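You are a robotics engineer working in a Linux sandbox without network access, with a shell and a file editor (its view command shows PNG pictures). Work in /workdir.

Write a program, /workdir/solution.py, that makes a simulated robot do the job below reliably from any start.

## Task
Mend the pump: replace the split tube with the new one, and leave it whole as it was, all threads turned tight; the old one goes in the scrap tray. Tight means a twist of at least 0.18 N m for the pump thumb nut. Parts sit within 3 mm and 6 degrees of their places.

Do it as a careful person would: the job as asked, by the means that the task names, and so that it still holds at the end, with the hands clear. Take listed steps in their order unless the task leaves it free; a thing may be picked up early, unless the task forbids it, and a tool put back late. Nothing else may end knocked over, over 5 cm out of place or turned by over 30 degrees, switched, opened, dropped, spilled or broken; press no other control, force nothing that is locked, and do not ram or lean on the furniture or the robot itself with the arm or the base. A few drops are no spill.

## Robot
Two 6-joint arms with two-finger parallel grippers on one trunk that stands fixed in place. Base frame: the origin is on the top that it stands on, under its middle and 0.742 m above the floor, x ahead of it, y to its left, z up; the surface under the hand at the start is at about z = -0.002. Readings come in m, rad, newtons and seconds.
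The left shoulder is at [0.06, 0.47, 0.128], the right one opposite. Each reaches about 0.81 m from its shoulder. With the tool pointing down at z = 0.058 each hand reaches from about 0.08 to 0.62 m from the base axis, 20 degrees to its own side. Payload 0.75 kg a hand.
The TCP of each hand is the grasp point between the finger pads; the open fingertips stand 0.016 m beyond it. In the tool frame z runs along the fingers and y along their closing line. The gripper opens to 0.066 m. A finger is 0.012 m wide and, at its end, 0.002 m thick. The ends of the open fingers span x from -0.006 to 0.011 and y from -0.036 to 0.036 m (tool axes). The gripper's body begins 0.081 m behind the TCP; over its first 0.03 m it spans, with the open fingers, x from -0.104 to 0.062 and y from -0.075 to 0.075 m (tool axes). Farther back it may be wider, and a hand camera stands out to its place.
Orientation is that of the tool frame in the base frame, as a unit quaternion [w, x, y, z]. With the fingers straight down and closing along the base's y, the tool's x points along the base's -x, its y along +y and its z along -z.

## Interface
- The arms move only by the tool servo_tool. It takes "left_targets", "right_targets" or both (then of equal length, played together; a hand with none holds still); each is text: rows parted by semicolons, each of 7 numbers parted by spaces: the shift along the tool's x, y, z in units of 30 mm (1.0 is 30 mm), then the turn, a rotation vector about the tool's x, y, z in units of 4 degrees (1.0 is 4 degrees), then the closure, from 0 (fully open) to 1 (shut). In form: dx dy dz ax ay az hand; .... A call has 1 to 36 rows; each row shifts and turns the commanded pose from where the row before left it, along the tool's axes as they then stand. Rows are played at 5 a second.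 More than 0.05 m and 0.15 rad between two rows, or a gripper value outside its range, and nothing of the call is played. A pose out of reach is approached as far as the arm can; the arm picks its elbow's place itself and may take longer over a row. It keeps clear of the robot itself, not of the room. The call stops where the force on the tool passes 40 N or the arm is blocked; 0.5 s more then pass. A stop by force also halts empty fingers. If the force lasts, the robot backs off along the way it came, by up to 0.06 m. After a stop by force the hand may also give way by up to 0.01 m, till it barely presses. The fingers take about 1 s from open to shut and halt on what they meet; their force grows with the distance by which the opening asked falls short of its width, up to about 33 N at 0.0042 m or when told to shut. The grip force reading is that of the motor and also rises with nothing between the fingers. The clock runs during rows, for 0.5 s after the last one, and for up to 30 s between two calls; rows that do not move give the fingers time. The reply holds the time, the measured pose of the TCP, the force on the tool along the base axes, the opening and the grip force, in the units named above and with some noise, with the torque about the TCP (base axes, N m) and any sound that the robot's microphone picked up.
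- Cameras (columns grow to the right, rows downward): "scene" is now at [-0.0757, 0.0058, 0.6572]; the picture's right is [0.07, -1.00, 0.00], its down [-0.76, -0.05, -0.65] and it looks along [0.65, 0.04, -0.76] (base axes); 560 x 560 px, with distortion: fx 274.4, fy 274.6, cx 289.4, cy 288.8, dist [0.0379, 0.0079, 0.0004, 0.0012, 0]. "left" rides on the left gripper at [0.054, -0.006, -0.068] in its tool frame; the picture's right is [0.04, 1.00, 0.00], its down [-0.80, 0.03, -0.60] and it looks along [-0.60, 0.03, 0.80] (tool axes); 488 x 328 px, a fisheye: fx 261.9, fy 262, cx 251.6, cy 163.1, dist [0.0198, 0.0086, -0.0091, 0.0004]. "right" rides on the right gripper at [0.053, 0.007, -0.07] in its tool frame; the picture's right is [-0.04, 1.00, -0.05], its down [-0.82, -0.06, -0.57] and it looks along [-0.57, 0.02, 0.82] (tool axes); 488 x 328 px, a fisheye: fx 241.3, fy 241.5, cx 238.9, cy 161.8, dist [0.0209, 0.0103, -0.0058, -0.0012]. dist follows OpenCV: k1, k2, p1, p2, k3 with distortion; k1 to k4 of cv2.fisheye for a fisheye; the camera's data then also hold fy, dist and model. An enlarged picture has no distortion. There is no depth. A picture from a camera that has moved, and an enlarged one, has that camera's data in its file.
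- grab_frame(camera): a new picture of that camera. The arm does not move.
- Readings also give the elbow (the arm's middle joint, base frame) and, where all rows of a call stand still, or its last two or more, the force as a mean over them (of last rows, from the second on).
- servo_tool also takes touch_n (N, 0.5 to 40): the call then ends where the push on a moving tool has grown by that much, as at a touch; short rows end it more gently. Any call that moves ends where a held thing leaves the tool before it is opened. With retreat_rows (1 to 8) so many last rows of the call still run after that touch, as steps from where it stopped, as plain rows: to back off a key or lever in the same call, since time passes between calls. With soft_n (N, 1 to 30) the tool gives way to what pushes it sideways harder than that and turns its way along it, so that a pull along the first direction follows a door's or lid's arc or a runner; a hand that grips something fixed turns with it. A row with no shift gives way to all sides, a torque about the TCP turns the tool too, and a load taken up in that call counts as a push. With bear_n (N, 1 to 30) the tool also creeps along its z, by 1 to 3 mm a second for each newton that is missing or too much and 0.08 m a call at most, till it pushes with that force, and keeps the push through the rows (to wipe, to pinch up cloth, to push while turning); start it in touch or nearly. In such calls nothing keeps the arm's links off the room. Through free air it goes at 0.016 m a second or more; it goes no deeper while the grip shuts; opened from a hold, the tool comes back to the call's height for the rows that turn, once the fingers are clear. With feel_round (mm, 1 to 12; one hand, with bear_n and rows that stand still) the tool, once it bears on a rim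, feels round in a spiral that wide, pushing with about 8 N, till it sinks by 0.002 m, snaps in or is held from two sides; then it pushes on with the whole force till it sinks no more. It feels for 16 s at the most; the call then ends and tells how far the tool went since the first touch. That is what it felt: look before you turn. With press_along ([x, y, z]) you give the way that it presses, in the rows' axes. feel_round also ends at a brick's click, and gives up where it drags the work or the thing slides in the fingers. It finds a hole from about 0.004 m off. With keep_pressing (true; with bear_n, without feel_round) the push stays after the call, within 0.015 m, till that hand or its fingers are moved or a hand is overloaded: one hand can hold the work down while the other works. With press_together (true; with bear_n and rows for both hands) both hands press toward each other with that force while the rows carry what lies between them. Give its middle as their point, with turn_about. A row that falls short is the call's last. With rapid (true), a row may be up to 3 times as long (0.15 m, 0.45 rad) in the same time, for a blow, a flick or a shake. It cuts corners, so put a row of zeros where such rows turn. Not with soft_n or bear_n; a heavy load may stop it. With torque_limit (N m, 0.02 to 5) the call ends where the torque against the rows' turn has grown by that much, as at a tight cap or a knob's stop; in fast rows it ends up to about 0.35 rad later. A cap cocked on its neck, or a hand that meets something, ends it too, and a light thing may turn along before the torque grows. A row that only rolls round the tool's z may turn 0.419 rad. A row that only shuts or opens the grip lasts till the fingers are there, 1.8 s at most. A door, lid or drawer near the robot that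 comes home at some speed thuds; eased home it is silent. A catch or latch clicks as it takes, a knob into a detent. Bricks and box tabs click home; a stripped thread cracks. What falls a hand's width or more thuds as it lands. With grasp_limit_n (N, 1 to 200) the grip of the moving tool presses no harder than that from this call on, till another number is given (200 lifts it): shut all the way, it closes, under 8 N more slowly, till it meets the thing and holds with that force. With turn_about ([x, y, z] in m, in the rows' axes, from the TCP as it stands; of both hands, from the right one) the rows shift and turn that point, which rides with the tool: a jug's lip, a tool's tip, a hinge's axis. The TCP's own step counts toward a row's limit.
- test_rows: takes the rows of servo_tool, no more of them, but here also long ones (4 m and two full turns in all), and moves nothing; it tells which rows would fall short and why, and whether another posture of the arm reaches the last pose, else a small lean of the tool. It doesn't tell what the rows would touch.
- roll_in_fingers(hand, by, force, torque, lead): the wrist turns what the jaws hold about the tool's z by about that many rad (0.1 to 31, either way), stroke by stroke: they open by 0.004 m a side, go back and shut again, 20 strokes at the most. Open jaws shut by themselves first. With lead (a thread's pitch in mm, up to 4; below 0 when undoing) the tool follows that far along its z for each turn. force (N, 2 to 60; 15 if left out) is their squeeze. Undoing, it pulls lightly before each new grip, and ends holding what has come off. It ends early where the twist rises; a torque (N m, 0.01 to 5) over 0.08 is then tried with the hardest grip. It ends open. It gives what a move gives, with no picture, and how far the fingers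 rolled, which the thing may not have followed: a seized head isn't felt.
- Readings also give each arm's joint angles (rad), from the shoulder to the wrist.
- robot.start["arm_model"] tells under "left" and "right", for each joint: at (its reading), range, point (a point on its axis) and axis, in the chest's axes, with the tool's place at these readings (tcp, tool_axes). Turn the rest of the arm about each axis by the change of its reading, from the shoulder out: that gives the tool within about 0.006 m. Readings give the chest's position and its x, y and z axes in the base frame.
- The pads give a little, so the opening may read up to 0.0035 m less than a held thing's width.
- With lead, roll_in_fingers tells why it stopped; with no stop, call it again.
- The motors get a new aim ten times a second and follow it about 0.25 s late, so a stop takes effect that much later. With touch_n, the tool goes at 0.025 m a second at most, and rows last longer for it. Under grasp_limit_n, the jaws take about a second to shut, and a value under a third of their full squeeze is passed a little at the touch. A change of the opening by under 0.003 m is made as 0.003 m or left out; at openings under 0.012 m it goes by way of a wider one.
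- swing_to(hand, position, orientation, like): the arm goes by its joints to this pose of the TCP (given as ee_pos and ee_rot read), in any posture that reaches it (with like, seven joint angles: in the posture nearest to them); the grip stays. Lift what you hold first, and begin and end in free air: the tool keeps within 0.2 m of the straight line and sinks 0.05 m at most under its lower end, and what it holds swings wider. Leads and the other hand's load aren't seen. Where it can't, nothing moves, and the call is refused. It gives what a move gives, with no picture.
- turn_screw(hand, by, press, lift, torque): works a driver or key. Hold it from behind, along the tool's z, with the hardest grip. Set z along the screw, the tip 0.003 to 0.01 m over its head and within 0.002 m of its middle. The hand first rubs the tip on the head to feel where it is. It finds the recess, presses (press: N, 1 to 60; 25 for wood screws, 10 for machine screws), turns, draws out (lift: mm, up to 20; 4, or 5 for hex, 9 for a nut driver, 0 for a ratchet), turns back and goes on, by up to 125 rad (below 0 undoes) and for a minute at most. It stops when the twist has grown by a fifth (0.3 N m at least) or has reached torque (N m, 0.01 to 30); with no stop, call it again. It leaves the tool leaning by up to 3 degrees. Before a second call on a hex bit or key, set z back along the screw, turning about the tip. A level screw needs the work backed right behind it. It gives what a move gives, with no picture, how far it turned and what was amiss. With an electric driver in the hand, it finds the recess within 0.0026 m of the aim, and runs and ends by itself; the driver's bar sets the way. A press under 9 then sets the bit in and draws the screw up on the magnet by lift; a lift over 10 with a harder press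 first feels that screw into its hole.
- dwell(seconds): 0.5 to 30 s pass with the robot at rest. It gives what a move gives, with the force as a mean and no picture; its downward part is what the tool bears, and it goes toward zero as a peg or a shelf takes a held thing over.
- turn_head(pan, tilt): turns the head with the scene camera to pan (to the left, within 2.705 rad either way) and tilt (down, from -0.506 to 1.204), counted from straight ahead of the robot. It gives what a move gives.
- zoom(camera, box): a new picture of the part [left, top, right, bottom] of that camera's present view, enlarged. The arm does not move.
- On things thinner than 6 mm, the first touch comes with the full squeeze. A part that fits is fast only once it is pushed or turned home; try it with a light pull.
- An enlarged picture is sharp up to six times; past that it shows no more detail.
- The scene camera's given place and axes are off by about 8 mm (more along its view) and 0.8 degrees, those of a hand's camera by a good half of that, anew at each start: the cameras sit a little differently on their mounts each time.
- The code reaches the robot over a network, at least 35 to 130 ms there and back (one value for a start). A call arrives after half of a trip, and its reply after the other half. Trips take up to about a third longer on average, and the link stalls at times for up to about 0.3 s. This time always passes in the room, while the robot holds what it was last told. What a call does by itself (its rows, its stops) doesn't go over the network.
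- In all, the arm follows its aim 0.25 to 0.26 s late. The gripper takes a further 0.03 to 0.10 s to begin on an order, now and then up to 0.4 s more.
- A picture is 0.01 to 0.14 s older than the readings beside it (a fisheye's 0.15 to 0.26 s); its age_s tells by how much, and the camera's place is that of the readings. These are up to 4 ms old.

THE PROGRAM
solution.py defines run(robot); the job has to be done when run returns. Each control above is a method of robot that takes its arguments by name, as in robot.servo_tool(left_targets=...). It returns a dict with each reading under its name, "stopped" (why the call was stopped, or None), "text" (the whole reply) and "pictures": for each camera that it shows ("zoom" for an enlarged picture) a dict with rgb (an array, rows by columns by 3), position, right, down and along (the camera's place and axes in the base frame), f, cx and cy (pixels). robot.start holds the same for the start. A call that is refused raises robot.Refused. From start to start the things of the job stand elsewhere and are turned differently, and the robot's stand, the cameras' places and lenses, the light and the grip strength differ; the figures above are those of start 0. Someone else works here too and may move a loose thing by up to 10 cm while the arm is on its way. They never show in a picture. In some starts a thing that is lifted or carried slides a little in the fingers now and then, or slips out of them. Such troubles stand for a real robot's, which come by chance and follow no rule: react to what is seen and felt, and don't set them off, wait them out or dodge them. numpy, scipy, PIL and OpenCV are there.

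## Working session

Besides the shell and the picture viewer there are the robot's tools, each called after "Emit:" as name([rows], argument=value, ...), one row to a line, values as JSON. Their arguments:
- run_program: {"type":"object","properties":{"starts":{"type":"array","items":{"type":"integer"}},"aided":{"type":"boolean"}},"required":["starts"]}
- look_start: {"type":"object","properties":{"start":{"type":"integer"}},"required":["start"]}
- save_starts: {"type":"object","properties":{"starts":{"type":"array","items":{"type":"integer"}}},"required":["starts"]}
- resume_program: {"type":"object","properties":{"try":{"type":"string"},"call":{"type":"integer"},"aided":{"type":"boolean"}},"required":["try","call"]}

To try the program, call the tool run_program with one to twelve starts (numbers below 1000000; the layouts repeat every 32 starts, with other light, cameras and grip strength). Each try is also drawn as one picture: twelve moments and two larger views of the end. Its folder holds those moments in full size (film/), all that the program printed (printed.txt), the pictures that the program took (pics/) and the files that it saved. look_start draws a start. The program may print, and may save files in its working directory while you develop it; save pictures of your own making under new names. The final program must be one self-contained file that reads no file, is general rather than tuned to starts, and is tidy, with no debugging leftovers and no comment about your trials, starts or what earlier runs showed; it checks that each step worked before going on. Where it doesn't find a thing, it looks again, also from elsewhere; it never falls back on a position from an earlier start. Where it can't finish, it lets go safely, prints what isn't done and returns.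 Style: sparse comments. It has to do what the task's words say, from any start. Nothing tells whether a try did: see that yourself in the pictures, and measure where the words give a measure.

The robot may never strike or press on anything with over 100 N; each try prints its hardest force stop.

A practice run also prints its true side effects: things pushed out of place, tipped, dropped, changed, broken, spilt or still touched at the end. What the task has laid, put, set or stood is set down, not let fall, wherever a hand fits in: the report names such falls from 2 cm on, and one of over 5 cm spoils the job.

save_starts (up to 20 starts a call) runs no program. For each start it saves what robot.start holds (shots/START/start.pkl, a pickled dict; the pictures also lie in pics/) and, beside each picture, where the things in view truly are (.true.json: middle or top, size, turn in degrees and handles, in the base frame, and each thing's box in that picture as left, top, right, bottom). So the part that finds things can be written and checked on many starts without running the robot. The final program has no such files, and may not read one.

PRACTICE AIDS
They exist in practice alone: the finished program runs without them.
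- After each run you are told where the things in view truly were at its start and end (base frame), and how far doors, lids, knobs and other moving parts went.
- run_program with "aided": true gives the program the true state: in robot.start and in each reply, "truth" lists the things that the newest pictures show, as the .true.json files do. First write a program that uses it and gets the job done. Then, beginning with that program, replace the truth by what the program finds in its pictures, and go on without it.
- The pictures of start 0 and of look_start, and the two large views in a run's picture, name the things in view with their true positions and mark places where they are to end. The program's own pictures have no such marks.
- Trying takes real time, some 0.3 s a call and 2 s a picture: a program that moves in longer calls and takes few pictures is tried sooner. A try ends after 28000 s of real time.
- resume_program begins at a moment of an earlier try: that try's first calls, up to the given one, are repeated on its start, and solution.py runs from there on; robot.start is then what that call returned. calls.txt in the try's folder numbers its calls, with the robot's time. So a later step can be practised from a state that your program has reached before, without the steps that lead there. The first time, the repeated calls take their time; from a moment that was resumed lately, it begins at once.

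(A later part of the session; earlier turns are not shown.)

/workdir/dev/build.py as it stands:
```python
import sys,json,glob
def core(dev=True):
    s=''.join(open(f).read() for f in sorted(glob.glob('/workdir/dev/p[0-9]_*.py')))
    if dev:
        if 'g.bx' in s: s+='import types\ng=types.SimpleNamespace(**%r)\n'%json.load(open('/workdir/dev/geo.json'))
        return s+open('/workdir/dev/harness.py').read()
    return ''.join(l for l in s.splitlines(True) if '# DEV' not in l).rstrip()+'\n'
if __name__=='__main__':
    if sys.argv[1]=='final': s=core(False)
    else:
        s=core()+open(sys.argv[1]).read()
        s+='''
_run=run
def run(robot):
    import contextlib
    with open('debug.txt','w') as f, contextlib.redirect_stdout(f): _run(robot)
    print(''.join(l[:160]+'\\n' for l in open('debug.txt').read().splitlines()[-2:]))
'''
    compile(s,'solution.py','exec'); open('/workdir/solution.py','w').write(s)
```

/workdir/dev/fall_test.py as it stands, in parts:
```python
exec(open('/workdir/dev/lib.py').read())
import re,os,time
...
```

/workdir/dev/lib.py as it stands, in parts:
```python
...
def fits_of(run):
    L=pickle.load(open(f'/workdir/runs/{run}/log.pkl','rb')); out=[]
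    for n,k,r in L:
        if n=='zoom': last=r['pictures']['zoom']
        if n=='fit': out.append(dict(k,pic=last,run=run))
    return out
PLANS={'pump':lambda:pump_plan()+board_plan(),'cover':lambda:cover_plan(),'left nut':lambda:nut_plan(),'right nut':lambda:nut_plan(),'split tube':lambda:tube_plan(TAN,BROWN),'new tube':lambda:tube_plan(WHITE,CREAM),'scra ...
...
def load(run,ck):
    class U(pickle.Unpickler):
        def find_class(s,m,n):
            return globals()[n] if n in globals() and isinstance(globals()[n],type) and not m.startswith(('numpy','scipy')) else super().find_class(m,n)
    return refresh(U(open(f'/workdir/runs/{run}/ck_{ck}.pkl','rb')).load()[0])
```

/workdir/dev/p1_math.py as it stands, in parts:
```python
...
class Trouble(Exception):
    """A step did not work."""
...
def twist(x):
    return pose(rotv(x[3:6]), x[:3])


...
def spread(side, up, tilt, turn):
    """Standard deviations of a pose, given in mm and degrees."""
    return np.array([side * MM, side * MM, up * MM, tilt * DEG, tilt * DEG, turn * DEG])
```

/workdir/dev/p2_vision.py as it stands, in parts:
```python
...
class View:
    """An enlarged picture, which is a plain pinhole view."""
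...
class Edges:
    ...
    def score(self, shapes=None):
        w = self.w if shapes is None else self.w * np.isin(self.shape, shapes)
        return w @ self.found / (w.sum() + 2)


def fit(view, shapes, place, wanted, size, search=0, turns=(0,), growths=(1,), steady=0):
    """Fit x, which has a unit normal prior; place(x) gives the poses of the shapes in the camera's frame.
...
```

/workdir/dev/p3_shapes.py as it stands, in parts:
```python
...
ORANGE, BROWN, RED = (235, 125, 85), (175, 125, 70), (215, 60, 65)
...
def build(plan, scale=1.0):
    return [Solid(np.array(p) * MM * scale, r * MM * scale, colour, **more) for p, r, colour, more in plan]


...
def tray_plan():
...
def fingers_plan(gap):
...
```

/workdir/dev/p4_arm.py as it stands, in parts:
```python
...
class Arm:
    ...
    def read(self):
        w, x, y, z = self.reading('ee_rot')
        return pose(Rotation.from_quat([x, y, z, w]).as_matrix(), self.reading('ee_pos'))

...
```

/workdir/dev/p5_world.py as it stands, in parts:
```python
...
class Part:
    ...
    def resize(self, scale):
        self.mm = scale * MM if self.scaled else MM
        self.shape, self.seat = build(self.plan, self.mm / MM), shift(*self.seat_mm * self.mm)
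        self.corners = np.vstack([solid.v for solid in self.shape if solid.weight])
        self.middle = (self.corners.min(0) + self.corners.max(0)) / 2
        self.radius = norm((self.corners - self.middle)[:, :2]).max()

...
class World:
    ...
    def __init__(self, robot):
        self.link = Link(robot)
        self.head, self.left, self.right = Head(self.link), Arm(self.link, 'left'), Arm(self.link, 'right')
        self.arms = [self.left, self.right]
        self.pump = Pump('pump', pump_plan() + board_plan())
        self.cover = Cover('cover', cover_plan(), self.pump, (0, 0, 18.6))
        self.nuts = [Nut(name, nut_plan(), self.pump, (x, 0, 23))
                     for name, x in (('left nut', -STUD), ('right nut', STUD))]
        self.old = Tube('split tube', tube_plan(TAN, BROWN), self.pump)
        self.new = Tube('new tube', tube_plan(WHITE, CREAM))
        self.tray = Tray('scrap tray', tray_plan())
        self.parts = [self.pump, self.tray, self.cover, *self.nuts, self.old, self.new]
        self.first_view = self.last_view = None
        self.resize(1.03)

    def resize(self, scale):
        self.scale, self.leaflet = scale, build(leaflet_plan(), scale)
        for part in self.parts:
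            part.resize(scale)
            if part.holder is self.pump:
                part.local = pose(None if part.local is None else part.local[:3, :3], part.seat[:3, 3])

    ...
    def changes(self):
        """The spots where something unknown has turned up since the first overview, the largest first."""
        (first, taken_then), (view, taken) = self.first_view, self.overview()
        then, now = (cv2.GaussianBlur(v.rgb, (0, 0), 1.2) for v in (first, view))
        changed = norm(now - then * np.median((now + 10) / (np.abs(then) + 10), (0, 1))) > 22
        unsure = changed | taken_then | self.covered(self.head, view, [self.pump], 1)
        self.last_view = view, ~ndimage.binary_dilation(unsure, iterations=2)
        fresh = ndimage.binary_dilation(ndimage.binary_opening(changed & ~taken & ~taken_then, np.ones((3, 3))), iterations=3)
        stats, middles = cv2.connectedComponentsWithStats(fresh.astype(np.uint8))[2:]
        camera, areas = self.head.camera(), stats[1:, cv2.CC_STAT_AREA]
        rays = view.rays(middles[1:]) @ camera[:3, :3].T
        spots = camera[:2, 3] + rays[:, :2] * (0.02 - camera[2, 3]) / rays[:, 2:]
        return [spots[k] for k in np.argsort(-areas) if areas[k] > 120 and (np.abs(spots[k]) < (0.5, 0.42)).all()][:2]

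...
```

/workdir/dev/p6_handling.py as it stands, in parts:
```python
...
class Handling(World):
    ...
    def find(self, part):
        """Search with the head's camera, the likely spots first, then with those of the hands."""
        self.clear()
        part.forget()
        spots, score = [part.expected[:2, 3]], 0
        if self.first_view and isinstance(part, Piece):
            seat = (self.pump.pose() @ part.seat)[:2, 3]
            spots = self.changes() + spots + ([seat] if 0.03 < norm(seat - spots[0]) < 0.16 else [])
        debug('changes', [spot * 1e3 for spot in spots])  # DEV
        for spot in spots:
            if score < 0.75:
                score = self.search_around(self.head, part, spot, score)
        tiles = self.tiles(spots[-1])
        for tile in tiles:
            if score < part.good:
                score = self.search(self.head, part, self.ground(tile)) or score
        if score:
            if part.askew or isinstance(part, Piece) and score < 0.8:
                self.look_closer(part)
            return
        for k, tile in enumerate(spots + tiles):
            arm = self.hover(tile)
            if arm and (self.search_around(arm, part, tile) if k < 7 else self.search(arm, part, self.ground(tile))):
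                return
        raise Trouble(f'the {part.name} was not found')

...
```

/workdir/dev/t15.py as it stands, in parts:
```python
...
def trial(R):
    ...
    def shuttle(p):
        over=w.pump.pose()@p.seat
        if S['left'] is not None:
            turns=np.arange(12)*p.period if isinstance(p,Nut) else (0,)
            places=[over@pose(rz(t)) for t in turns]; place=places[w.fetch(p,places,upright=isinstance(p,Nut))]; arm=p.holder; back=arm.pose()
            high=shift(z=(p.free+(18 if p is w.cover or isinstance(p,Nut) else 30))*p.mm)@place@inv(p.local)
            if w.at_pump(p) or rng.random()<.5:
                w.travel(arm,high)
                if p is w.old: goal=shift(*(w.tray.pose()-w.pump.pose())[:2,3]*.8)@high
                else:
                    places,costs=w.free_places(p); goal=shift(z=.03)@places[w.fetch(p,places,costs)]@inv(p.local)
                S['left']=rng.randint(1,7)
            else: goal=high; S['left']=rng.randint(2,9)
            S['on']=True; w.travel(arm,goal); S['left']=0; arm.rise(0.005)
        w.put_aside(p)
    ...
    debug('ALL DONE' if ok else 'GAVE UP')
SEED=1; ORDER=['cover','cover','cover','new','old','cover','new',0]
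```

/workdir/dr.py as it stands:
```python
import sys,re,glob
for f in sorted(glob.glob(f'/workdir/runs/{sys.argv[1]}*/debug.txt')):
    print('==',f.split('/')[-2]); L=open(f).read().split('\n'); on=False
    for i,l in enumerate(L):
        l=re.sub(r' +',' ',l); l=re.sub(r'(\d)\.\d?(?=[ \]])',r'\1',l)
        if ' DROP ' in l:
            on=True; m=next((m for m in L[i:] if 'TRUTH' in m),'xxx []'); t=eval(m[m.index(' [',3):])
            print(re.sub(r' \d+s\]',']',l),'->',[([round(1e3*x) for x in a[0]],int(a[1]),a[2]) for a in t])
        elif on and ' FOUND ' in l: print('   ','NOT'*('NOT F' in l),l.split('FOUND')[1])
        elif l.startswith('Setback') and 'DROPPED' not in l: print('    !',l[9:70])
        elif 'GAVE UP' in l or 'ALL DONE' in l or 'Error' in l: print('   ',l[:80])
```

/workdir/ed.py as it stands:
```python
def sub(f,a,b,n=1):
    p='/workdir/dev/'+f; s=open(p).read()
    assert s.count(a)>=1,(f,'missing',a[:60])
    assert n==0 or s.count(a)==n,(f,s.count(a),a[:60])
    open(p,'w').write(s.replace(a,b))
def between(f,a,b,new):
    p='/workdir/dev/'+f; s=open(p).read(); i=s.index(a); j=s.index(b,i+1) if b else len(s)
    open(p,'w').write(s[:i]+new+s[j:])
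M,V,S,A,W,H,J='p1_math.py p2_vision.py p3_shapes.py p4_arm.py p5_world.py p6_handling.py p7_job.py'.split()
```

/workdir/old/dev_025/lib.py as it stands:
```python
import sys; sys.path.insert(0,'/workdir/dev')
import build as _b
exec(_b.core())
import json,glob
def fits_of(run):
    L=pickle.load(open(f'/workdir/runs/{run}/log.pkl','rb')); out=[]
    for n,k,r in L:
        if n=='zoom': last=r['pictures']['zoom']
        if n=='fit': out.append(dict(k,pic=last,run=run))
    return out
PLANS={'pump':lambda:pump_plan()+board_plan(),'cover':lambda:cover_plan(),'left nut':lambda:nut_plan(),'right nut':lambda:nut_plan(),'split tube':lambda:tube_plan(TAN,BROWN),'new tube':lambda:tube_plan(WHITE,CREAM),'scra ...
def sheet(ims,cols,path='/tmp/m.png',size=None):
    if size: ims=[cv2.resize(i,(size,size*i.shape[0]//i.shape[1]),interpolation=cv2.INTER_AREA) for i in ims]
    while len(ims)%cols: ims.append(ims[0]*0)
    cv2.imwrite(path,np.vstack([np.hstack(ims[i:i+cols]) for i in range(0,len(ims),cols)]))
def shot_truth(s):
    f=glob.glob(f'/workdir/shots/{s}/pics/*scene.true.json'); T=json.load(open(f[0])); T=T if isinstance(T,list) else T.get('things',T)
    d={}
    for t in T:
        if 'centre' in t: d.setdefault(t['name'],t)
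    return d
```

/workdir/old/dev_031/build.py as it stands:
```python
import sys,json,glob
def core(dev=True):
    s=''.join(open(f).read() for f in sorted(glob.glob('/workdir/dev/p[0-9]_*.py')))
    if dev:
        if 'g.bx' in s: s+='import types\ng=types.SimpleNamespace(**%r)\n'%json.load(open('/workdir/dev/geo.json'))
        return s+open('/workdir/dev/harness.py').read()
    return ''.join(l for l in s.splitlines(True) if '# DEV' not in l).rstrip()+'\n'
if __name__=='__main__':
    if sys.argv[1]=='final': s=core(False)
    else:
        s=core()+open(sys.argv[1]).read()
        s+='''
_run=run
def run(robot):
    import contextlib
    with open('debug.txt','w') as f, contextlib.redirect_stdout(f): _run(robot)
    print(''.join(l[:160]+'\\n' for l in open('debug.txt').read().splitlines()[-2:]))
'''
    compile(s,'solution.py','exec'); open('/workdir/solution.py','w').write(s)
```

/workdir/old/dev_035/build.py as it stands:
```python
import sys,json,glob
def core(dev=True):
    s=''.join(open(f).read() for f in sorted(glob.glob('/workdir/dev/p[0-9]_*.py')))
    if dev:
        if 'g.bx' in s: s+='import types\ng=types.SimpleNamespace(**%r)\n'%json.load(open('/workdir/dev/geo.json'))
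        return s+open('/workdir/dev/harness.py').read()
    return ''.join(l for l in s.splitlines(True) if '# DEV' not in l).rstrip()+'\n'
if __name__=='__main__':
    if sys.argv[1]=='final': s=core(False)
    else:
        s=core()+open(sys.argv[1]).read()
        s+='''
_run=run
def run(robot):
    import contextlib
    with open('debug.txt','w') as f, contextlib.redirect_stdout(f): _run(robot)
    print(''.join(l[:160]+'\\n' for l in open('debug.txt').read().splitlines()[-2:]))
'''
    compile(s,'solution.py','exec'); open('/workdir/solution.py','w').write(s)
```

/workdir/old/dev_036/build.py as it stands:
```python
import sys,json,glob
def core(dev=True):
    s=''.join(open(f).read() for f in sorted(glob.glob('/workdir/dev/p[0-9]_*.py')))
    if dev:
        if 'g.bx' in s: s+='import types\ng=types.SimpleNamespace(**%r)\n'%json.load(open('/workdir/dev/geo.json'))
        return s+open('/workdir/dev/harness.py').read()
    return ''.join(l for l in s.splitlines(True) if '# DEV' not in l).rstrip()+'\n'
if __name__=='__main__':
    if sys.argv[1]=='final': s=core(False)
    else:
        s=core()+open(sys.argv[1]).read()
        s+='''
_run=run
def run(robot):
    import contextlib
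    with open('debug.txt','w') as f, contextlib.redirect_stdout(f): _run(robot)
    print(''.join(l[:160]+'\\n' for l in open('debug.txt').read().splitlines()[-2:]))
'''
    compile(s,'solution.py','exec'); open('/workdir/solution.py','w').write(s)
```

```bash
cd /workdir && python3 - <<'E'
from ed import *
sub(W,"(0, 1))) > 22","(0, 1))) > 17")
sub(H,"        raise Trouble(f'the {part.name} was not found')","        self.first_view = self.last_view = None\n        raise Trouble(f'the {part.name} was not found')")
sub('t15.py',"SEED=1; ORDER=['cover','cover','cover','new','old','cover','new',0]","SEED=2; ORDER=['cover','cover',0,'cover','cover',1,'old']")
sub('t15.py',"S['left']=rng.randint(1,7)","S['left']=rng.randint(1,4)")
E
python3 dev/build.py dev/t15.py
```

```text
(no output)
```

Emit:
run_program(starts=[28,257,258,260,263,266,269,271], aided=true)

```text
start 28: the program ran to its end; ended at 515 s after 353 calls; force stops 0; side effects: none; picture: runs/040_start28/film.png
truly, at the start (base frame, m): pump rotor middle [0.273, 0.044, 0.065], turned -84.0 degrees; new tube middle [0.282, 0.22, 0.02], turned -16.0 degrees; pump cover middle [0.268, 0.043, 0.084], turned -84.0 degrees; pump thumb nut middle [0.263, 0.095, 0.088], turned -114.0 degrees; pump thumb nut middle [0.274, -0.008, 0.086], turned -84.0 degrees; split tube middle [0.252, 0.041, 0.071], turned -84.0 degrees; scrap tray top [0.317, -0.197, 0.009], turned 96.0 degrees; detergent pump middle [0.268, 0.043, 0.05], turned -84.0 degrees; scrap tray middle [0.317, -0.197, 0.018], turned 96.0 degrees; detergent pump board middle [0.287, 0.045, 0.005], turned -84.0 degrees; detergent pump leaflet middle [0.553, 0.053, 0.127], turned -84.0 degrees
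truly, at the end (base frame, m): pump rotor middle [0.272, 0.044, 0.065], turned -84.0 degrees; new tube middle [0.282, 0.22, 0.02], turned -16.0 degrees; pump cover middle [0.122, 0.071, 0.011], turned -49.0 degrees; pump thumb nut middle [0.229, 0.246, 0.012], turned -89.0 degrees; pump thumb nut middle [0.294, -0.071, 0.012], turned 6.0 degrees; split tube middle [0.252, 0.042, 0.071], turned -84.0 degrees; scrap tray top [0.317, -0.197, 0.009], turned 96.0 degrees; scrap tray middle [0.317, -0.197, 0.018], turned 96.0 degrees; detergent pump middle [0.268, 0.044, 0.05], turned -84.0 degrees; detergent pump board middle [0.287, 0.045, 0.005], turned -84.0 degrees; detergent pump leaflet middle [0.553, 0.053, 0.127], turned -84.0 degrees
[353 515s] GAVE UP
[353 515s] real time 636 cpu 49

start 257: the program ran to its end; ended at 1172 s after 965 calls; force stops 0; side effects: the hand isn't clear of pump tube old; picture: runs/040_start257/film.png
truly, at the start (base frame, m): pump rotor middle [0.316, 0.015, 0.067], turned -96.0 degrees; new tube middle [0.41, 0.138, 0.023], turned 27.0 degrees; pump cover middle [0.311, 0.015, 0.087], turned -96.0 degrees; pump thumb nut middle [0.318, 0.067, 0.089], turned -96.0 degrees; pump thumb nut middle [0.306, -0.036, 0.09], turned -5.0 degrees; split tube middle [0.295, 0.017, 0.074], turned -96.0 degrees; scrap tray top [0.299, -0.236, 0.012], turned 79.0 degrees; scrap tray middle [0.299, -0.236, 0.02], turned 79.0 degrees; detergent pump middle [0.312, 0.015, 0.052], turned -96.0 degrees; detergent pump board middle [0.33, 0.013, 0.008], turned -96.0 degrees; detergent pump leaflet middle [0.581, -0.023, 0.129], turned -96.0 degrees
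truly, at the end (base frame, m): pump rotor middle [0.316, 0.015, 0.067], turned -96.0 degrees; new tube middle [0.41, 0.138, 0.023], turned 27.0 degrees; pump cover middle [0.156, 0.1, 0.006], turned -97.0 degrees; pump thumb nut middle [0.324, 0.128, 0.015], turned -141.0 degrees; pump thumb nut middle [0.31, -0.091, 0.015], turned -21.0 degrees; split tube middle [0.31, 0.234, 0.023], turned -96.0 degrees; scrap tray top [0.299, -0.236, 0.012], turned 79.0 degrees; detergent pump middle [0.311, 0.016, 0.052], turned -96.0 degrees; scrap tray middle [0.299, -0.236, 0.02], turned 79.0 degrees; detergent pump board middle [0.33, 0.013, 0.008], turned -96.0 degrees; detergent pump leaflet middle [0.581, -0.023, 0.129], turned -96.0 degrees
[965 1172s] ALL DONE
[965 1172s] real time 1508 cpu 240

start 258: the program ran to its end; ended at 1059 s after 832 calls; force stops 0; side effects: none; picture: runs/040_start258/film.png
truly, at the start (base frame, m): pump rotor middle [0.235, -0.031, 0.07], turned -81.0 degrees; new tube middle [0.227, 0.175, 0.024], turned 52.0 degrees; pump cover middle [0.23, -0.031, 0.09], turned -81.0 degrees; pump thumb nut middle [0.223, 0.022, 0.092], turned -81.0 degrees; pump thumb nut middle [0.239, -0.084, 0.093], turned 107.0 degrees; split tube middle [0.214, -0.034, 0.077], turned -81.0 degrees; scrap tray top [0.288, -0.286, 0.013], turned 108.0 degrees; scrap tray middle [0.288, -0.286, 0.021], turned 108.0 degrees; detergent pump leaflet middle [0.507, 0.002, 0.13], turned -84.0 degrees; detergent pump middle [0.231, -0.031, 0.055], turned -81.0 degrees; detergent pump board middle [0.25, -0.028, 0.009], turned -81.0 degrees
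truly, at the end (base frame, m): pump rotor middle [0.236, -0.037, 0.07], turned -81.0 degrees; new tube middle [0.228, 0.169, 0.024], turned 52.0 degrees; pump cover middle [0.082, -0.162, 0.007], turned -81.0 degrees; pump thumb nut middle [0.166, 0.072, 0.016], turned 54.0 degrees; pump thumb nut middle [0.257, -0.182, 0.016], turned -22.0 degrees; split tube middle [0.02, 0.177, 0.013], turned -81.0 degrees; scrap tray top [0.288, -0.293, 0.013], turned 108.0 degrees; scrap tray middle [0.288, -0.293, 0.021], turned 108.0 degrees; detergent pump middle [0.231, -0.038, 0.055], turned -81.0 degrees; detergent pump board middle [0.25, -0.035, 0.009], turned -81.0 degrees; detergent pump leaflet middle [0.507, 0.002, 0.13], turned -84.0 degrees
[832 1059s] ALL DONE
[832 1059s] real time 1293 cpu 177

start 260: the program ran to its end; ended at 565 s after 364 calls; force stops 0; side effects: none; picture: runs/040_start260/film.png
truly, at the start (base frame, m): pump rotor middle [0.285, -0.057, 0.07], turned -95.0 degrees; new tube middle [0.348, 0.08, 0.025], turned 103.0 degrees; pump cover middle [0.281, -0.057, 0.09], turned -95.0 degrees; pump thumb nut middle [0.286, -0.005, 0.092], turned -95.0 degrees; pump thumb nut middle [0.277, -0.109, 0.092], turned -95.0 degrees; split tube middle [0.264, -0.055, 0.077], turned -95.0 degrees; scrap tray top [0.255, -0.309, 0.014], turned 86.0 degrees; detergent pump middle [0.281, -0.057, 0.055], turned -95.0 degrees; scrap tray middle [0.255, -0.309, 0.022], turned 86.0 degrees; detergent pump board middle [0.3, -0.058, 0.01], turned -95.0 degrees; detergent pump leaflet middle [0.564, -0.041, 0.131], turned -95.0 degrees
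truly, at the end (base frame, m): pump rotor middle [0.285, -0.058, 0.07], turned -95.0 degrees; new tube middle [0.348, 0.08, 0.025], turned 103.0 degrees; pump cover middle [0.144, -0.177, 0.017], turned -107.0 degrees; pump thumb nut middle [0.242, -0.172, 0.017], turned -140.0 degrees; pump thumb nut middle [0.306, -0.193, 0.017], turned -20.0 degrees; split tube middle [0.264, -0.056, 0.077], turned -95.0 degrees; scrap tray top [0.253, -0.347, 0.014], turned 105.0 degrees; scrap tray middle [0.253, -0.347, 0.022], turned 105.0 degrees; detergent pump middle [0.281, -0.057, 0.055], turned -95.0 degrees; detergent pump board middle [0.3, -0.058, 0.01], turned -95.0 degrees; detergent pump leaflet middle [0.564, -0.041, 0.131], turned -95.0 degrees
[364 565s] GAVE UP
[364 565s] real time 668 cpu 37

start 263: the program ran to its end; ended at 968 s after 832 calls; force stops 0; side effects: none; picture: runs/040_start263/film.png
truly, at the start (base frame, m): pump rotor middle [0.288, 0.008, 0.067], turned -80.0 degrees; new tube middle [0.345, 0.236, 0.02], turned -12.0 degrees; pump cover middle [0.283, 0.007, 0.088], turned -80.0 degrees; pump thumb nut middle [0.274, 0.061, 0.091], turned -74.0 degrees; pump thumb nut middle [0.293, -0.048, 0.09], turned -80.0 degrees; split tube middle [0.266, 0.004, 0.074], turned -80.0 degrees; scrap tray top [0.362, -0.226, 0.008], turned 86.0 degrees; scrap tray middle [0.362, -0.226, 0.016], turned 86.0 degrees; detergent pump middle [0.283, 0.007, 0.051], turned -80.0 degrees; detergent pump board middle [0.303, 0.01, 0.004], turned -80.0 degrees; detergent pump leaflet middle [0.576, 0.051, 0.124], turned -80.0 degrees
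truly, at the end (base frame, m): pump rotor middle [0.288, 0.007, 0.067], turned -80.0 degrees; new tube middle [0.345, 0.236, 0.02], turned -12.0 degrees; pump cover middle [0.221, 0.165, 0.014], turned -80.0 degrees; pump thumb nut middle [0.094, 0.167, -0.001], turned -114.0 degrees; pump thumb nut middle [0.355, -0.103, 0.011], turned -155.0 degrees; split tube middle [0.13, -0.129, 0.008], turned -80.0 degrees; scrap tray top [0.362, -0.227, 0.008], turned 86.0 degrees; detergent pump middle [0.284, 0.006, 0.051], turned -80.0 degrees; detergent pump board middle [0.303, 0.01, 0.004], turned -80.0 degrees; scrap tray middle [0.362, -0.227, 0.016], turned 86.0 degrees; detergent pump leaflet middle [0.576, 0.051, 0.124], turned -80.0 degrees
[832 968s] ALL DONE
[832 968s] real time 1199 cpu 165

start 266: the program ran to its end; ended at 919 s after 813 calls; force stops 0; side effects: the hand isn't clear of pump tube old; picture: runs/040_start266/film.png
truly, at the start (base frame, m): pump rotor middle [0.296, -0.089, 0.066], turned -99.0 degrees; new tube middle [0.359, 0.061, 0.022], turned 164.0 degrees; pump cover middle [0.292, -0.088, 0.086], turned -99.0 degrees; pump thumb nut middle [0.301, -0.037, 0.088], turned -99.0 degrees; pump thumb nut middle [0.284, -0.14, 0.088], turned -99.0 degrees; split tube middle [0.276, -0.086, 0.073], turned -99.0 degrees; scrap tray top [0.268, -0.317, 0.011], turned 75.0 degrees; detergent pump middle [0.292, -0.088, 0.051], turned -99.0 degrees; detergent pump board middle [0.31, -0.091, 0.007], turned -99.0 degrees; scrap tray middle [0.268, -0.317, 0.019], turned 75.0 degrees; detergent pump leaflet middle [0.581, -0.057, 0.128], turned -100.0 degrees
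truly, at the end (base frame, m): pump rotor middle [0.296, -0.089, 0.066], turned -99.0 degrees; new tube middle [0.36, 0.061, 0.022], turned 164.0 degrees; pump cover middle [0.057, -0.168, 0.005], turned -99.0 degrees; pump thumb nut middle [0.313, -0.198, 0.014], turned -40.0 degrees; pump thumb nut middle [0.253, -0.186, 0.014], turned 6.0 degrees; split tube middle [0.159, 0.113, 0.01], turned -9.0 degrees; scrap tray top [0.264, -0.329, 0.011], turned 78.0 degrees; detergent pump middle [0.292, -0.089, 0.051], turned -99.0 degrees; detergent pump board middle [0.311, -0.091, 0.007], turned -99.0 degrees; scrap tray middle [0.264, -0.329, 0.019], turned 78.0 degrees; detergent pump leaflet middle [0.581, -0.057, 0.128], turned -100.0 degrees
[813 919s] ALL DONE
[813 919s] real time 1188 cpu 170

start 269: the program ran to its end; ended at 750 s after 566 calls; force stops 0; side effects: pump nut0 on the floor; pump nut1 is still touched; picture: runs/040_start269/film.png
truly, at the start (base frame, m): pump rotor middle [0.327, 0.041, 0.069], turned -87.0 degrees; new tube middle [0.416, 0.203, 0.021], turned 2.0 degrees; pump cover middle [0.322, 0.041, 0.09], turned -87.0 degrees; pump thumb nut middle [0.319, 0.096, 0.092], turned -87.0 degrees; pump thumb nut middle [0.325, -0.015, 0.092], turned -87.0 degrees; split tube middle [0.304, 0.04, 0.076], turned -87.0 degrees; scrap tray top [0.324, -0.222, 0.01], turned 88.0 degrees; detergent pump middle [0.322, 0.041, 0.053], turned -87.0 degrees; detergent pump board middle [0.342, 0.042, 0.006], turned -87.0 degrees; scrap tray middle [0.324, -0.222, 0.018], turned 88.0 degrees; detergent pump leaflet middle [0.606, 0.022, 0.126], turned -83.0 degrees
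truly, at the end (base frame, m): pump rotor middle [0.327, 0.041, 0.069], turned -87.0 degrees; new tube middle [0.416, 0.203, 0.021], turned 2.0 degrees; pump cover middle [0.142, 0.116, 0.004], turned -87.0 degrees; pump thumb nut middle [1.189, -0.248, -0.739], turned -87.0 degrees; pump thumb nut middle [0.36, -0.067, 0.041], turned -174.0 degrees; split tube middle [0.305, 0.039, 0.083], turned -88.0 degrees; scrap tray top [0.324, -0.222, 0.01], turned 88.0 degrees; detergent pump middle [0.323, 0.041, 0.053], turned -87.0 degrees; detergent pump board middle [0.342, 0.042, 0.006], turned -87.0 degrees; scrap tray middle [0.324, -0.222, 0.018], turned 88.0 degrees; detergent pump leaflet middle [0.606, 0.022, 0.126], turned -83.0 degrees
[566 750s] GAVE UP
[566 750s] real time 995 cpu 140

start 271: the program ran to its end; ended at 926 s after 754 calls; force stops 0; side effects: the hand isn't clear of pump tube old; picture: runs/040_start271/film.png
truly, at the start (base frame, m): pump rotor middle [0.212, -0.032, 0.072], turned -78.0 degrees; new tube middle [0.234, 0.188, 0.026], turned -140.0 degrees; pump cover middle [0.208, -0.033, 0.093], turned -78.0 degrees; pump thumb nut middle [0.197, 0.02, 0.095], turned 73.0 degrees; pump thumb nut middle [0.219, -0.085, 0.095], turned -78.0 degrees; split tube middle [0.191, -0.036, 0.079], turned -78.0 degrees; scrap tray top [0.281, -0.282, 0.015], turned 113.0 degrees; detergent pump leaflet middle [0.491, -0.056, 0.132], turned -81.0 degrees; scrap tray middle [0.281, -0.282, 0.023], turned 113.0 degrees; detergent pump middle [0.208, -0.033, 0.057], turned -78.0 degrees; detergent pump board middle [0.227, -0.029, 0.011], turned -78.0 degrees
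truly, at the end (base frame, m): pump rotor middle [0.212, -0.032, 0.072], turned -78.0 degrees; new tube middle [0.234, 0.188, 0.026], turned -140.0 degrees; pump cover middle [0.061, -0.189, 0.009], turned -78.0 degrees; pump thumb nut middle [0.197, 0.077, 0.018], turned -33.0 degrees; pump thumb nut middle [0.187, -0.157, 0.018], turned -93.0 degrees; split tube middle [0.124, 0.136, 0.026], turned 13.0 degrees; scrap tray top [0.285, -0.292, 0.015], turned 119.0 degrees; detergent pump middle [0.208, -0.033, 0.057], turned -78.0 degrees; detergent pump board middle [0.227, -0.029, 0.011], turned -78.0 degrees; detergent pump leaflet middle [0.491, -0.056, 0.132], turned -81.0 degrees; scrap tray middle [0.285, -0.292, 0.023], turned 119.0 degrees
[754 926s] ALL DONE
[754 926s] real time 1134 cpu 161
```

```bash
cd /workdir && cp old/final_036.py solution.py && for s in 28 260 269; do python3 dr.py 040_start$s | cut -c1-130; done; grep -c DROP\  runs/040*/debug.txt | tr '\n' ' '; grep Setback runs/040_start{257,258,263,266,271}/debug.txt | grep -v DROPPED | cut -c14-120
```

```text
== 040_start28
[221] DROP cover at [-60 -69 52] -> [([254, 58, 99], -84, 13)]
      cover True [250 54 100] yaw -85 tilt 13
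[299] DROP cover at [-120 -144 62] -> [([122, 71, 11], -49, 6)]
      cover False [119 67 8] yaw -49 tilt 0
      left nut False [227 242 16] yaw -14 tilt 0
    ! the cover is not where it was.
      cover False [119 67 8] yaw -49 tilt 0
    ! the cover is not where it was.
      cover False [119 67 8] yaw -49 tilt 0
    ! the cover is not where it was.
    [353 515s] GAVE UP
== 040_start260
[257] DROP cover at [ 70 -96 55] -> [([161, -158, 20], -96, 12)]
      cover True [ 160 -158 23] yaw -96 tilt 12
[318] DROP cover at [ 72 -102 60] -> [([144, -177, 17], -107, 8)]
      cover False [ 146 -178 12] yaw -108 tilt 0
    ! the cover is not where it was.
      cover False [ 146 -178 12] yaw -108 tilt 0
    ! the cover is not where it was.
      cover False [ 146 -178 12] yaw -108 tilt 0
    ! the cover is not where it was.
    [364 565s] GAVE UP
== 040_start269
[242] DROP cover at [ -70 -149 58] -> [([199, 89, 16], -89, 14)]
      cover True [204 88 19 ] yaw -89 tilt 14
    ! the cover is not where it was.
      cover False [149 113 9 ] yaw -83 tilt 0
[320] DROP cover at [-16 -33 63 ] -> [([198, 80, 16], -85, 14)]
      cover True [203 79 19] yaw -85 tilt 14
[416] DROP left nut at [-124 -29 58] -> [([1189, -248, -739], -87, 180), ([284, -87, 13], -40, 0)]
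      left nut True [291 -86 19] yaw 95 tilt 179
      left nut True [366 -64 24 ] yaw -15 tilt 89
    ! the left nut is not where it was.
    ! the left nut cannot get there in this grasp.
    ! the left nut cannot get there in this grasp.
    ! the left nut cannot get there in this grasp.
    ! the left nut cannot get there in this grasp.
    [566 750s] GAVE UP
runs/040_start257/debug.txt:7 runs/040_start258/debug.txt:7 runs/040_start260/debug.txt:2 runs/040_start263/debug.txt:7 runs/040_start266/debug.txt:7 runs/040_start269/debug.txt:3 runs/040_start271/debug.txt:7 runs/040_start28/debug.txt:2 t257/debug.txt:Setback: the right nut is not where it was.
t258/debug.txt:Setback: the cover is not where it was.
t263/debug.txt:Setback: the cover is not where it was.
```

```bash
cd /workdir && for r in 040_start260 040_start266 040_start271 039_start240 039_start255; do echo == $r; grep -E "STEP|DROP |scene .*scrap tray|plan " runs/$r/debug.txt | sed 's/cam \[[^]]*\]//; s/  */ /g' | awk '/scrap tray/{split($0,a,"["); split(a[3],b," "); if (b[1]*b[1]+b[2]*b[2]>12) {print p2; print p1; print}} {p2=p1;p1=$0}' | cut -c1-120 | head -7; done; python3 mv.py 040_start260
```

```text
== 040_start260
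[257 468s] DROP cover at [ 70.3 -96.3 55.6]
[266 472s] fit 125 scene 0.42 scrap tray 0.42 [-1.8 -0.8 0. 0. 0. 4.1]
[266 472s] fit 126 scene 0.94 scrap tray 0.94 [12.2 1.2 0. 0. 0. 4.2]
[318 531s] DROP cover at [ 72.3 -102.7 60.4]
[327 535s] fit 148 scene 0.06 scrap tray 0.06 [-1.2 1. 0. 0. 0. -0.1]
[327 535s] fit 149 scene 0.90 scrap tray 0.90 [26.8 -1.5 0. 0. 0. 15.2]
== 040_start266


[31 42s] fit 14 scene 0.84 scrap tray 0.84 [0.9 3.4 0. 0. 0. 4.2]
[699 813s] plan split tube right cost 0.099 grasp 9 to [291. -95.9 60.7]
[711 830s] DROP split tube at [58.8 3.8 56.7]
[720 834s] fit 351 scene 0.90 scrap tray 0.90 [3.9 0. 0. 0. 0. 1.9]
== 040_start271
[451 585s] plan cover right cost 0.319 grasp 45 to [211.1 -35.1 87.4]
[464 607s] DROP cover at [ 72. -111.7 57.8]
[473 611s] fit 212 scene 0.86 scrap tray 0.86 [ 8.4 -3. 0. 0. 0. 6.3]
[513 649s] plan right nut right cost 0.420 grasp 99 to [222.5 -87.3 91.9]
[524 667s] DROP right nut at [57.3 -4.4 61.1]
[536 678s] fit 238 scene 0.86 scrap tray 0.86 [ 2.8 -3.4 0. 0. 0. 0.1]
== 039_start240

[30 42s] fit 13 scene 0.49 scrap tray 0.49 [-2.8 -2. 0. 0. 0. 2. ]
[31 42s] fit 14 scene 0.37 scrap tray 0.40 [-16.5 18.3 0. 0. 0. -8. ]
[31 42s] fit 14 scene 0.37 scrap tray 0.40 [-16.5 18.3 0. 0. 0. -8. ]
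[33 42s] fit 15 scene 0.48 scrap tray 0.48 [-1.4 -2.9 0. 0. 0. 2. ]
[34 42s] fit 16 scene 0.39 scrap tray 0.43 [-16.9 17.9 0. 0. 0. 2. ]
[33 42s] fit 15 scene 0.48 scrap tray 0.48 [-1.4 -2.9 0. 0. 0. 2. ]
== 039_start255

[30 42s] fit 13 scene 0.76 scrap tray 0.76 [-1.1 -3. 0. 0. 0. 2.6]
[31 42s] fit 14 scene 0.80 scrap tray 0.80 [-2.7 4.7 0. 0. 0. -7.4]
[201 345s] plan cover right cost 0.481 grasp 45 to [306.3 -70. 87.6]
[213 363s] DROP cover at [ 86.6 -95.1 61.2]
[222 366s] fit 102 scene 0.74 scrap tray 0.74 [-3.7 0.8 0. 0. 0. 1.6]
[274 404s] STEP shuttle cover
040_start260 ['1 pump cover [-187, -103, -81] dyaw 0 tilt 0', '1 pump thumb nut [-39, -160, -75] dyaw -45 tilt 0', '1 pump thumb nut [29, -84, -75] dyaw 75 tilt 0', '1 scrap tray [1, -12, 0] dyaw 4 tilt 0', '13 pump cover [-132, -113, -116] dyaw -12 tilt 8', '13 pump thumb nut [-5, -7, 0] dyaw 0 tilt 0', '13 scrap tray [-3, -26, 0] dyaw 15 tilt 0']
```

```bash
cd /workdir && awk '/search scrap tray/{on=1} /CHECKPOINT s0/{exit} on&&/fit/' runs/039_start240/debug.txt | awk '{printf "%s:%s:%s ", $4,$5,$6}'; echo; for f in runs/{029,035,038,039,040}*/debug.txt; do awk -v f=${f:14:3} '/CHECKPOINT s0/{s=1} /scene .*scrap tray/&&!s{if($6>m)m=$6} /(right|left) 0.*scrap tray/&&s{if($6>h)h=$6} END{printf "%s:%s/%s ",f,m,h}' $f; done; echo; python3 - <<'E'
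import cv2,numpy as np,pickle,glob,json
ims=[cv2.imread(f) for f in ('runs/039_start240/fits/013.jpg','runs/039_start254/fits/299.jpg')]
cv2.imwrite('/tmp/m.png',np.hstack([cv2.resize(i,(700,700),interpolation=cv2.INTER_AREA) for i in ims]))
S=set()
for f in glob.glob('shots/*/pics/*scene.true.json'):
    T=json.load(open(f)); T=T if isinstance(T,list) else T.get('things',T)
    S|={str(t.get('size')) for t in T if t['name']=='scrap tray' and 'centre' in t}
print(S)
for r in ('039_start240','039_start254','040_start260'):
    print([t.get('size') for t in pickle.load(open(f'runs/{r}/log.pkl','rb'))[0][2]['truth'] if t['name']=='scrap tray'])
E
```

```text
13:scene:0.49 14:scene:0.37 15:scene:0.48 16:scene:0.39 17:scene:0.26 18:scene:0.36 19:scene:0.13 20:scene:0.50 21:scene:0.39 22:scene:0.59 23:scene:0.38 24:scene:0.46 
128:0.75/0.95 129:0.67/0.96 130:0.69/0.96 131:0.88/0.96 133:0.73/0.95 134:0.74/0.91 136:0.62/0.86 137:0.48/0.95 140:0.75/0.96 141:0.82/0.92 142:0.87/0.96 143:0.80/0.97 192:0.88/0.95 193:0.81/0.95 194:0.75/0.97 195:0.81/0.97 196:0.83/0.95 198:0.87/0.97 199:0.79/0.95 200:0.73/0.98 202:0.67/0.97 203:0.80/0.95 205:0.84/0.97 207:0.64/0.96 28/:0.85/0.94 29/:0.70/0.95 240:0.59/ 243:0.70/ 246:0.73/ 249:0.83/ 252:0.69/ 253:0.79/ 254:0.52/0.88 255:0.80/ 257:0.90/ 258:0.65/ 260:0.95/ 263:0.65/ 266:0.84/ 269:0.83/ 271:0.84/ 28/:0.85/ 
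{'[0.15, 0.16, 0.025]'}
[[0.144, 0.154], [0.15, 0.16, 0.025]]
[[0.144, 0.154], [0.15, 0.16, 0.025]]
[[0.144, 0.154], [0.15, 0.16, 0.025]]
```

View /tmp/m.png

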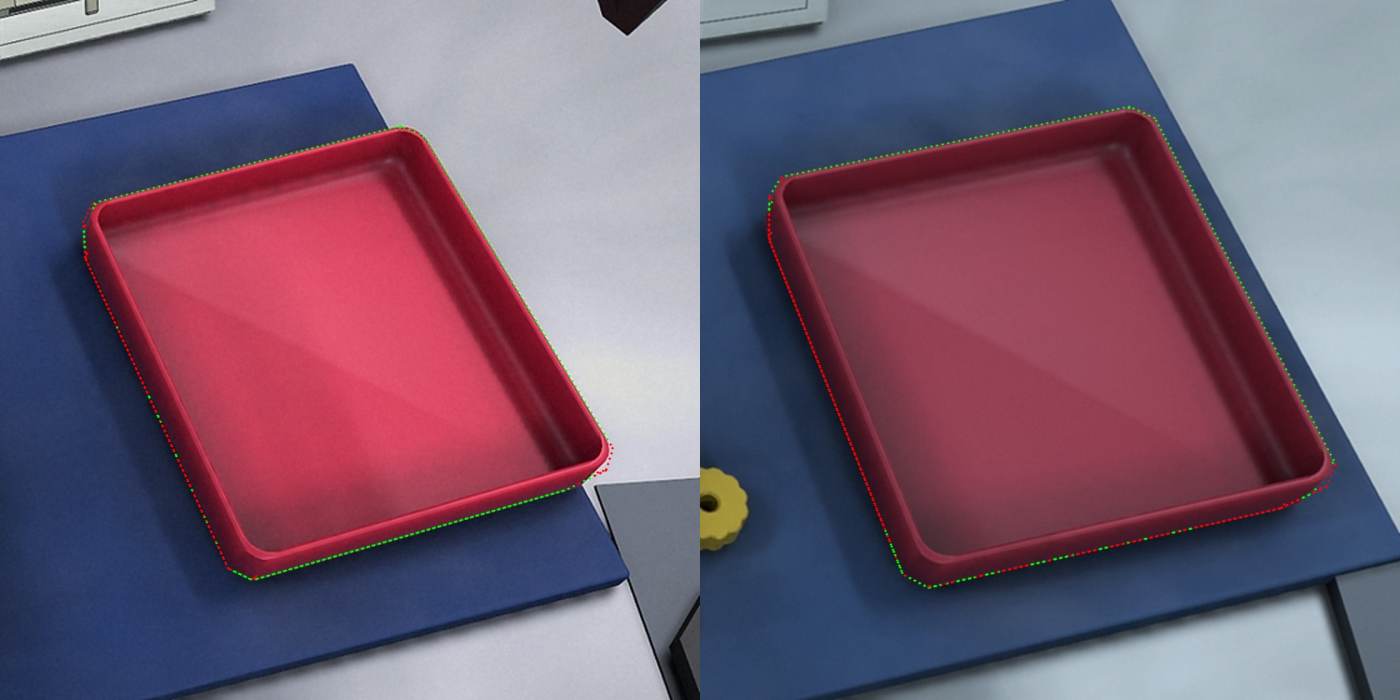

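```bash
cd /workdir && cat > /tmp/tr.py <<'E'
exec(open('/workdir/dev/lib.py').read())
import os
if not os.path.exists('/tmp/tray.pkl'):
    C=[]
    for d in sorted(glob.glob('/workdir/runs/029*')+glob.glob('/workdir/runs/035*')+glob.glob('/workdir/runs/039*')):
        F=[f for f in fits_of(d.split('/')[-1]) if 'scrap tray' in f['scores']]
        for head in (1,0):
            G=[f for f in F if (f['eye']=='scene')==head]
            if G: C.append(max(G,key=lambda f:f['scores']['scrap tray']))
    pickle.dump(C,open('/tmp/tray.pkl','wb'))
C=pickle.load(open('/tmp/tray.pkl','rb'))
def plan(col,shade,fw):
    P=tray_plan(); return [(p,r,col,dict(shade=shade,weight=fw if k==0 else 1)) for k,(p,r,c,m) in enumerate(P)]
for v in [(RED,0,1),(RED,0,.01),(RED,.28,.01),(RED,.55,.01),((170,55,65),0,.01),((140,40,55),0,.01),((170,55,65),.28,.01)]:
    S={1:[],0:[]}
    for f in C:
        i=f['names'].index('scrap tray'); shapes=[build(plan(*v)) if n=='scrap tray' else build(PLANS[n](),f['scale']) for n in f['names']]+[build(fingers_plan(g)) for g in f['gaps']]
        def place(x):
            P=list(f['poses']); P[i]=P[i]@twist(x*spread(4,4,.3,2)); return P
        x,e=fit(View(f['pic']),shapes,place,[i],6); S[f['eye']=='scene'].append(e.score())
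    print(v,'head',np.round(100*np.sort(S[1])[[0,1,2,3,len(S[1])//2]]),'hand',np.round(100*np.sort(S[0])[[0,1,2,len(S[0])//2]]))
E
OMP_NUM_THREADS=1 python3 /tmp/tr.py
```

```text
((215, 60, 65), 0, 1) head [50. 52. 56. 56. 75.] hand [85. 92. 92. 96.]
((215, 60, 65), 0, 0.01) head [57. 61. 62. 67. 77.] hand [85. 92. 92. 96.]
((215, 60, 65), 0.28, 0.01) head [58. 59. 63. 66. 74.] hand [65. 69. 70. 84.]
((215, 60, 65), 0.55, 0.01) head [51. 59. 60. 62. 69.] hand [64. 64. 66. 81.]
((170, 55, 65), 0, 0.01) head [64. 65. 68. 70. 81.] hand [85. 92. 92. 96.]
((140, 40, 55), 0, 0.01) head [62. 67. 69. 71. 80.] hand [85. 92. 93. 96.]
((170, 55, 65), 0.28, 0.01) head [58. 65. 65. 66. 77.] hand [73. 75. 78. 86.]
```

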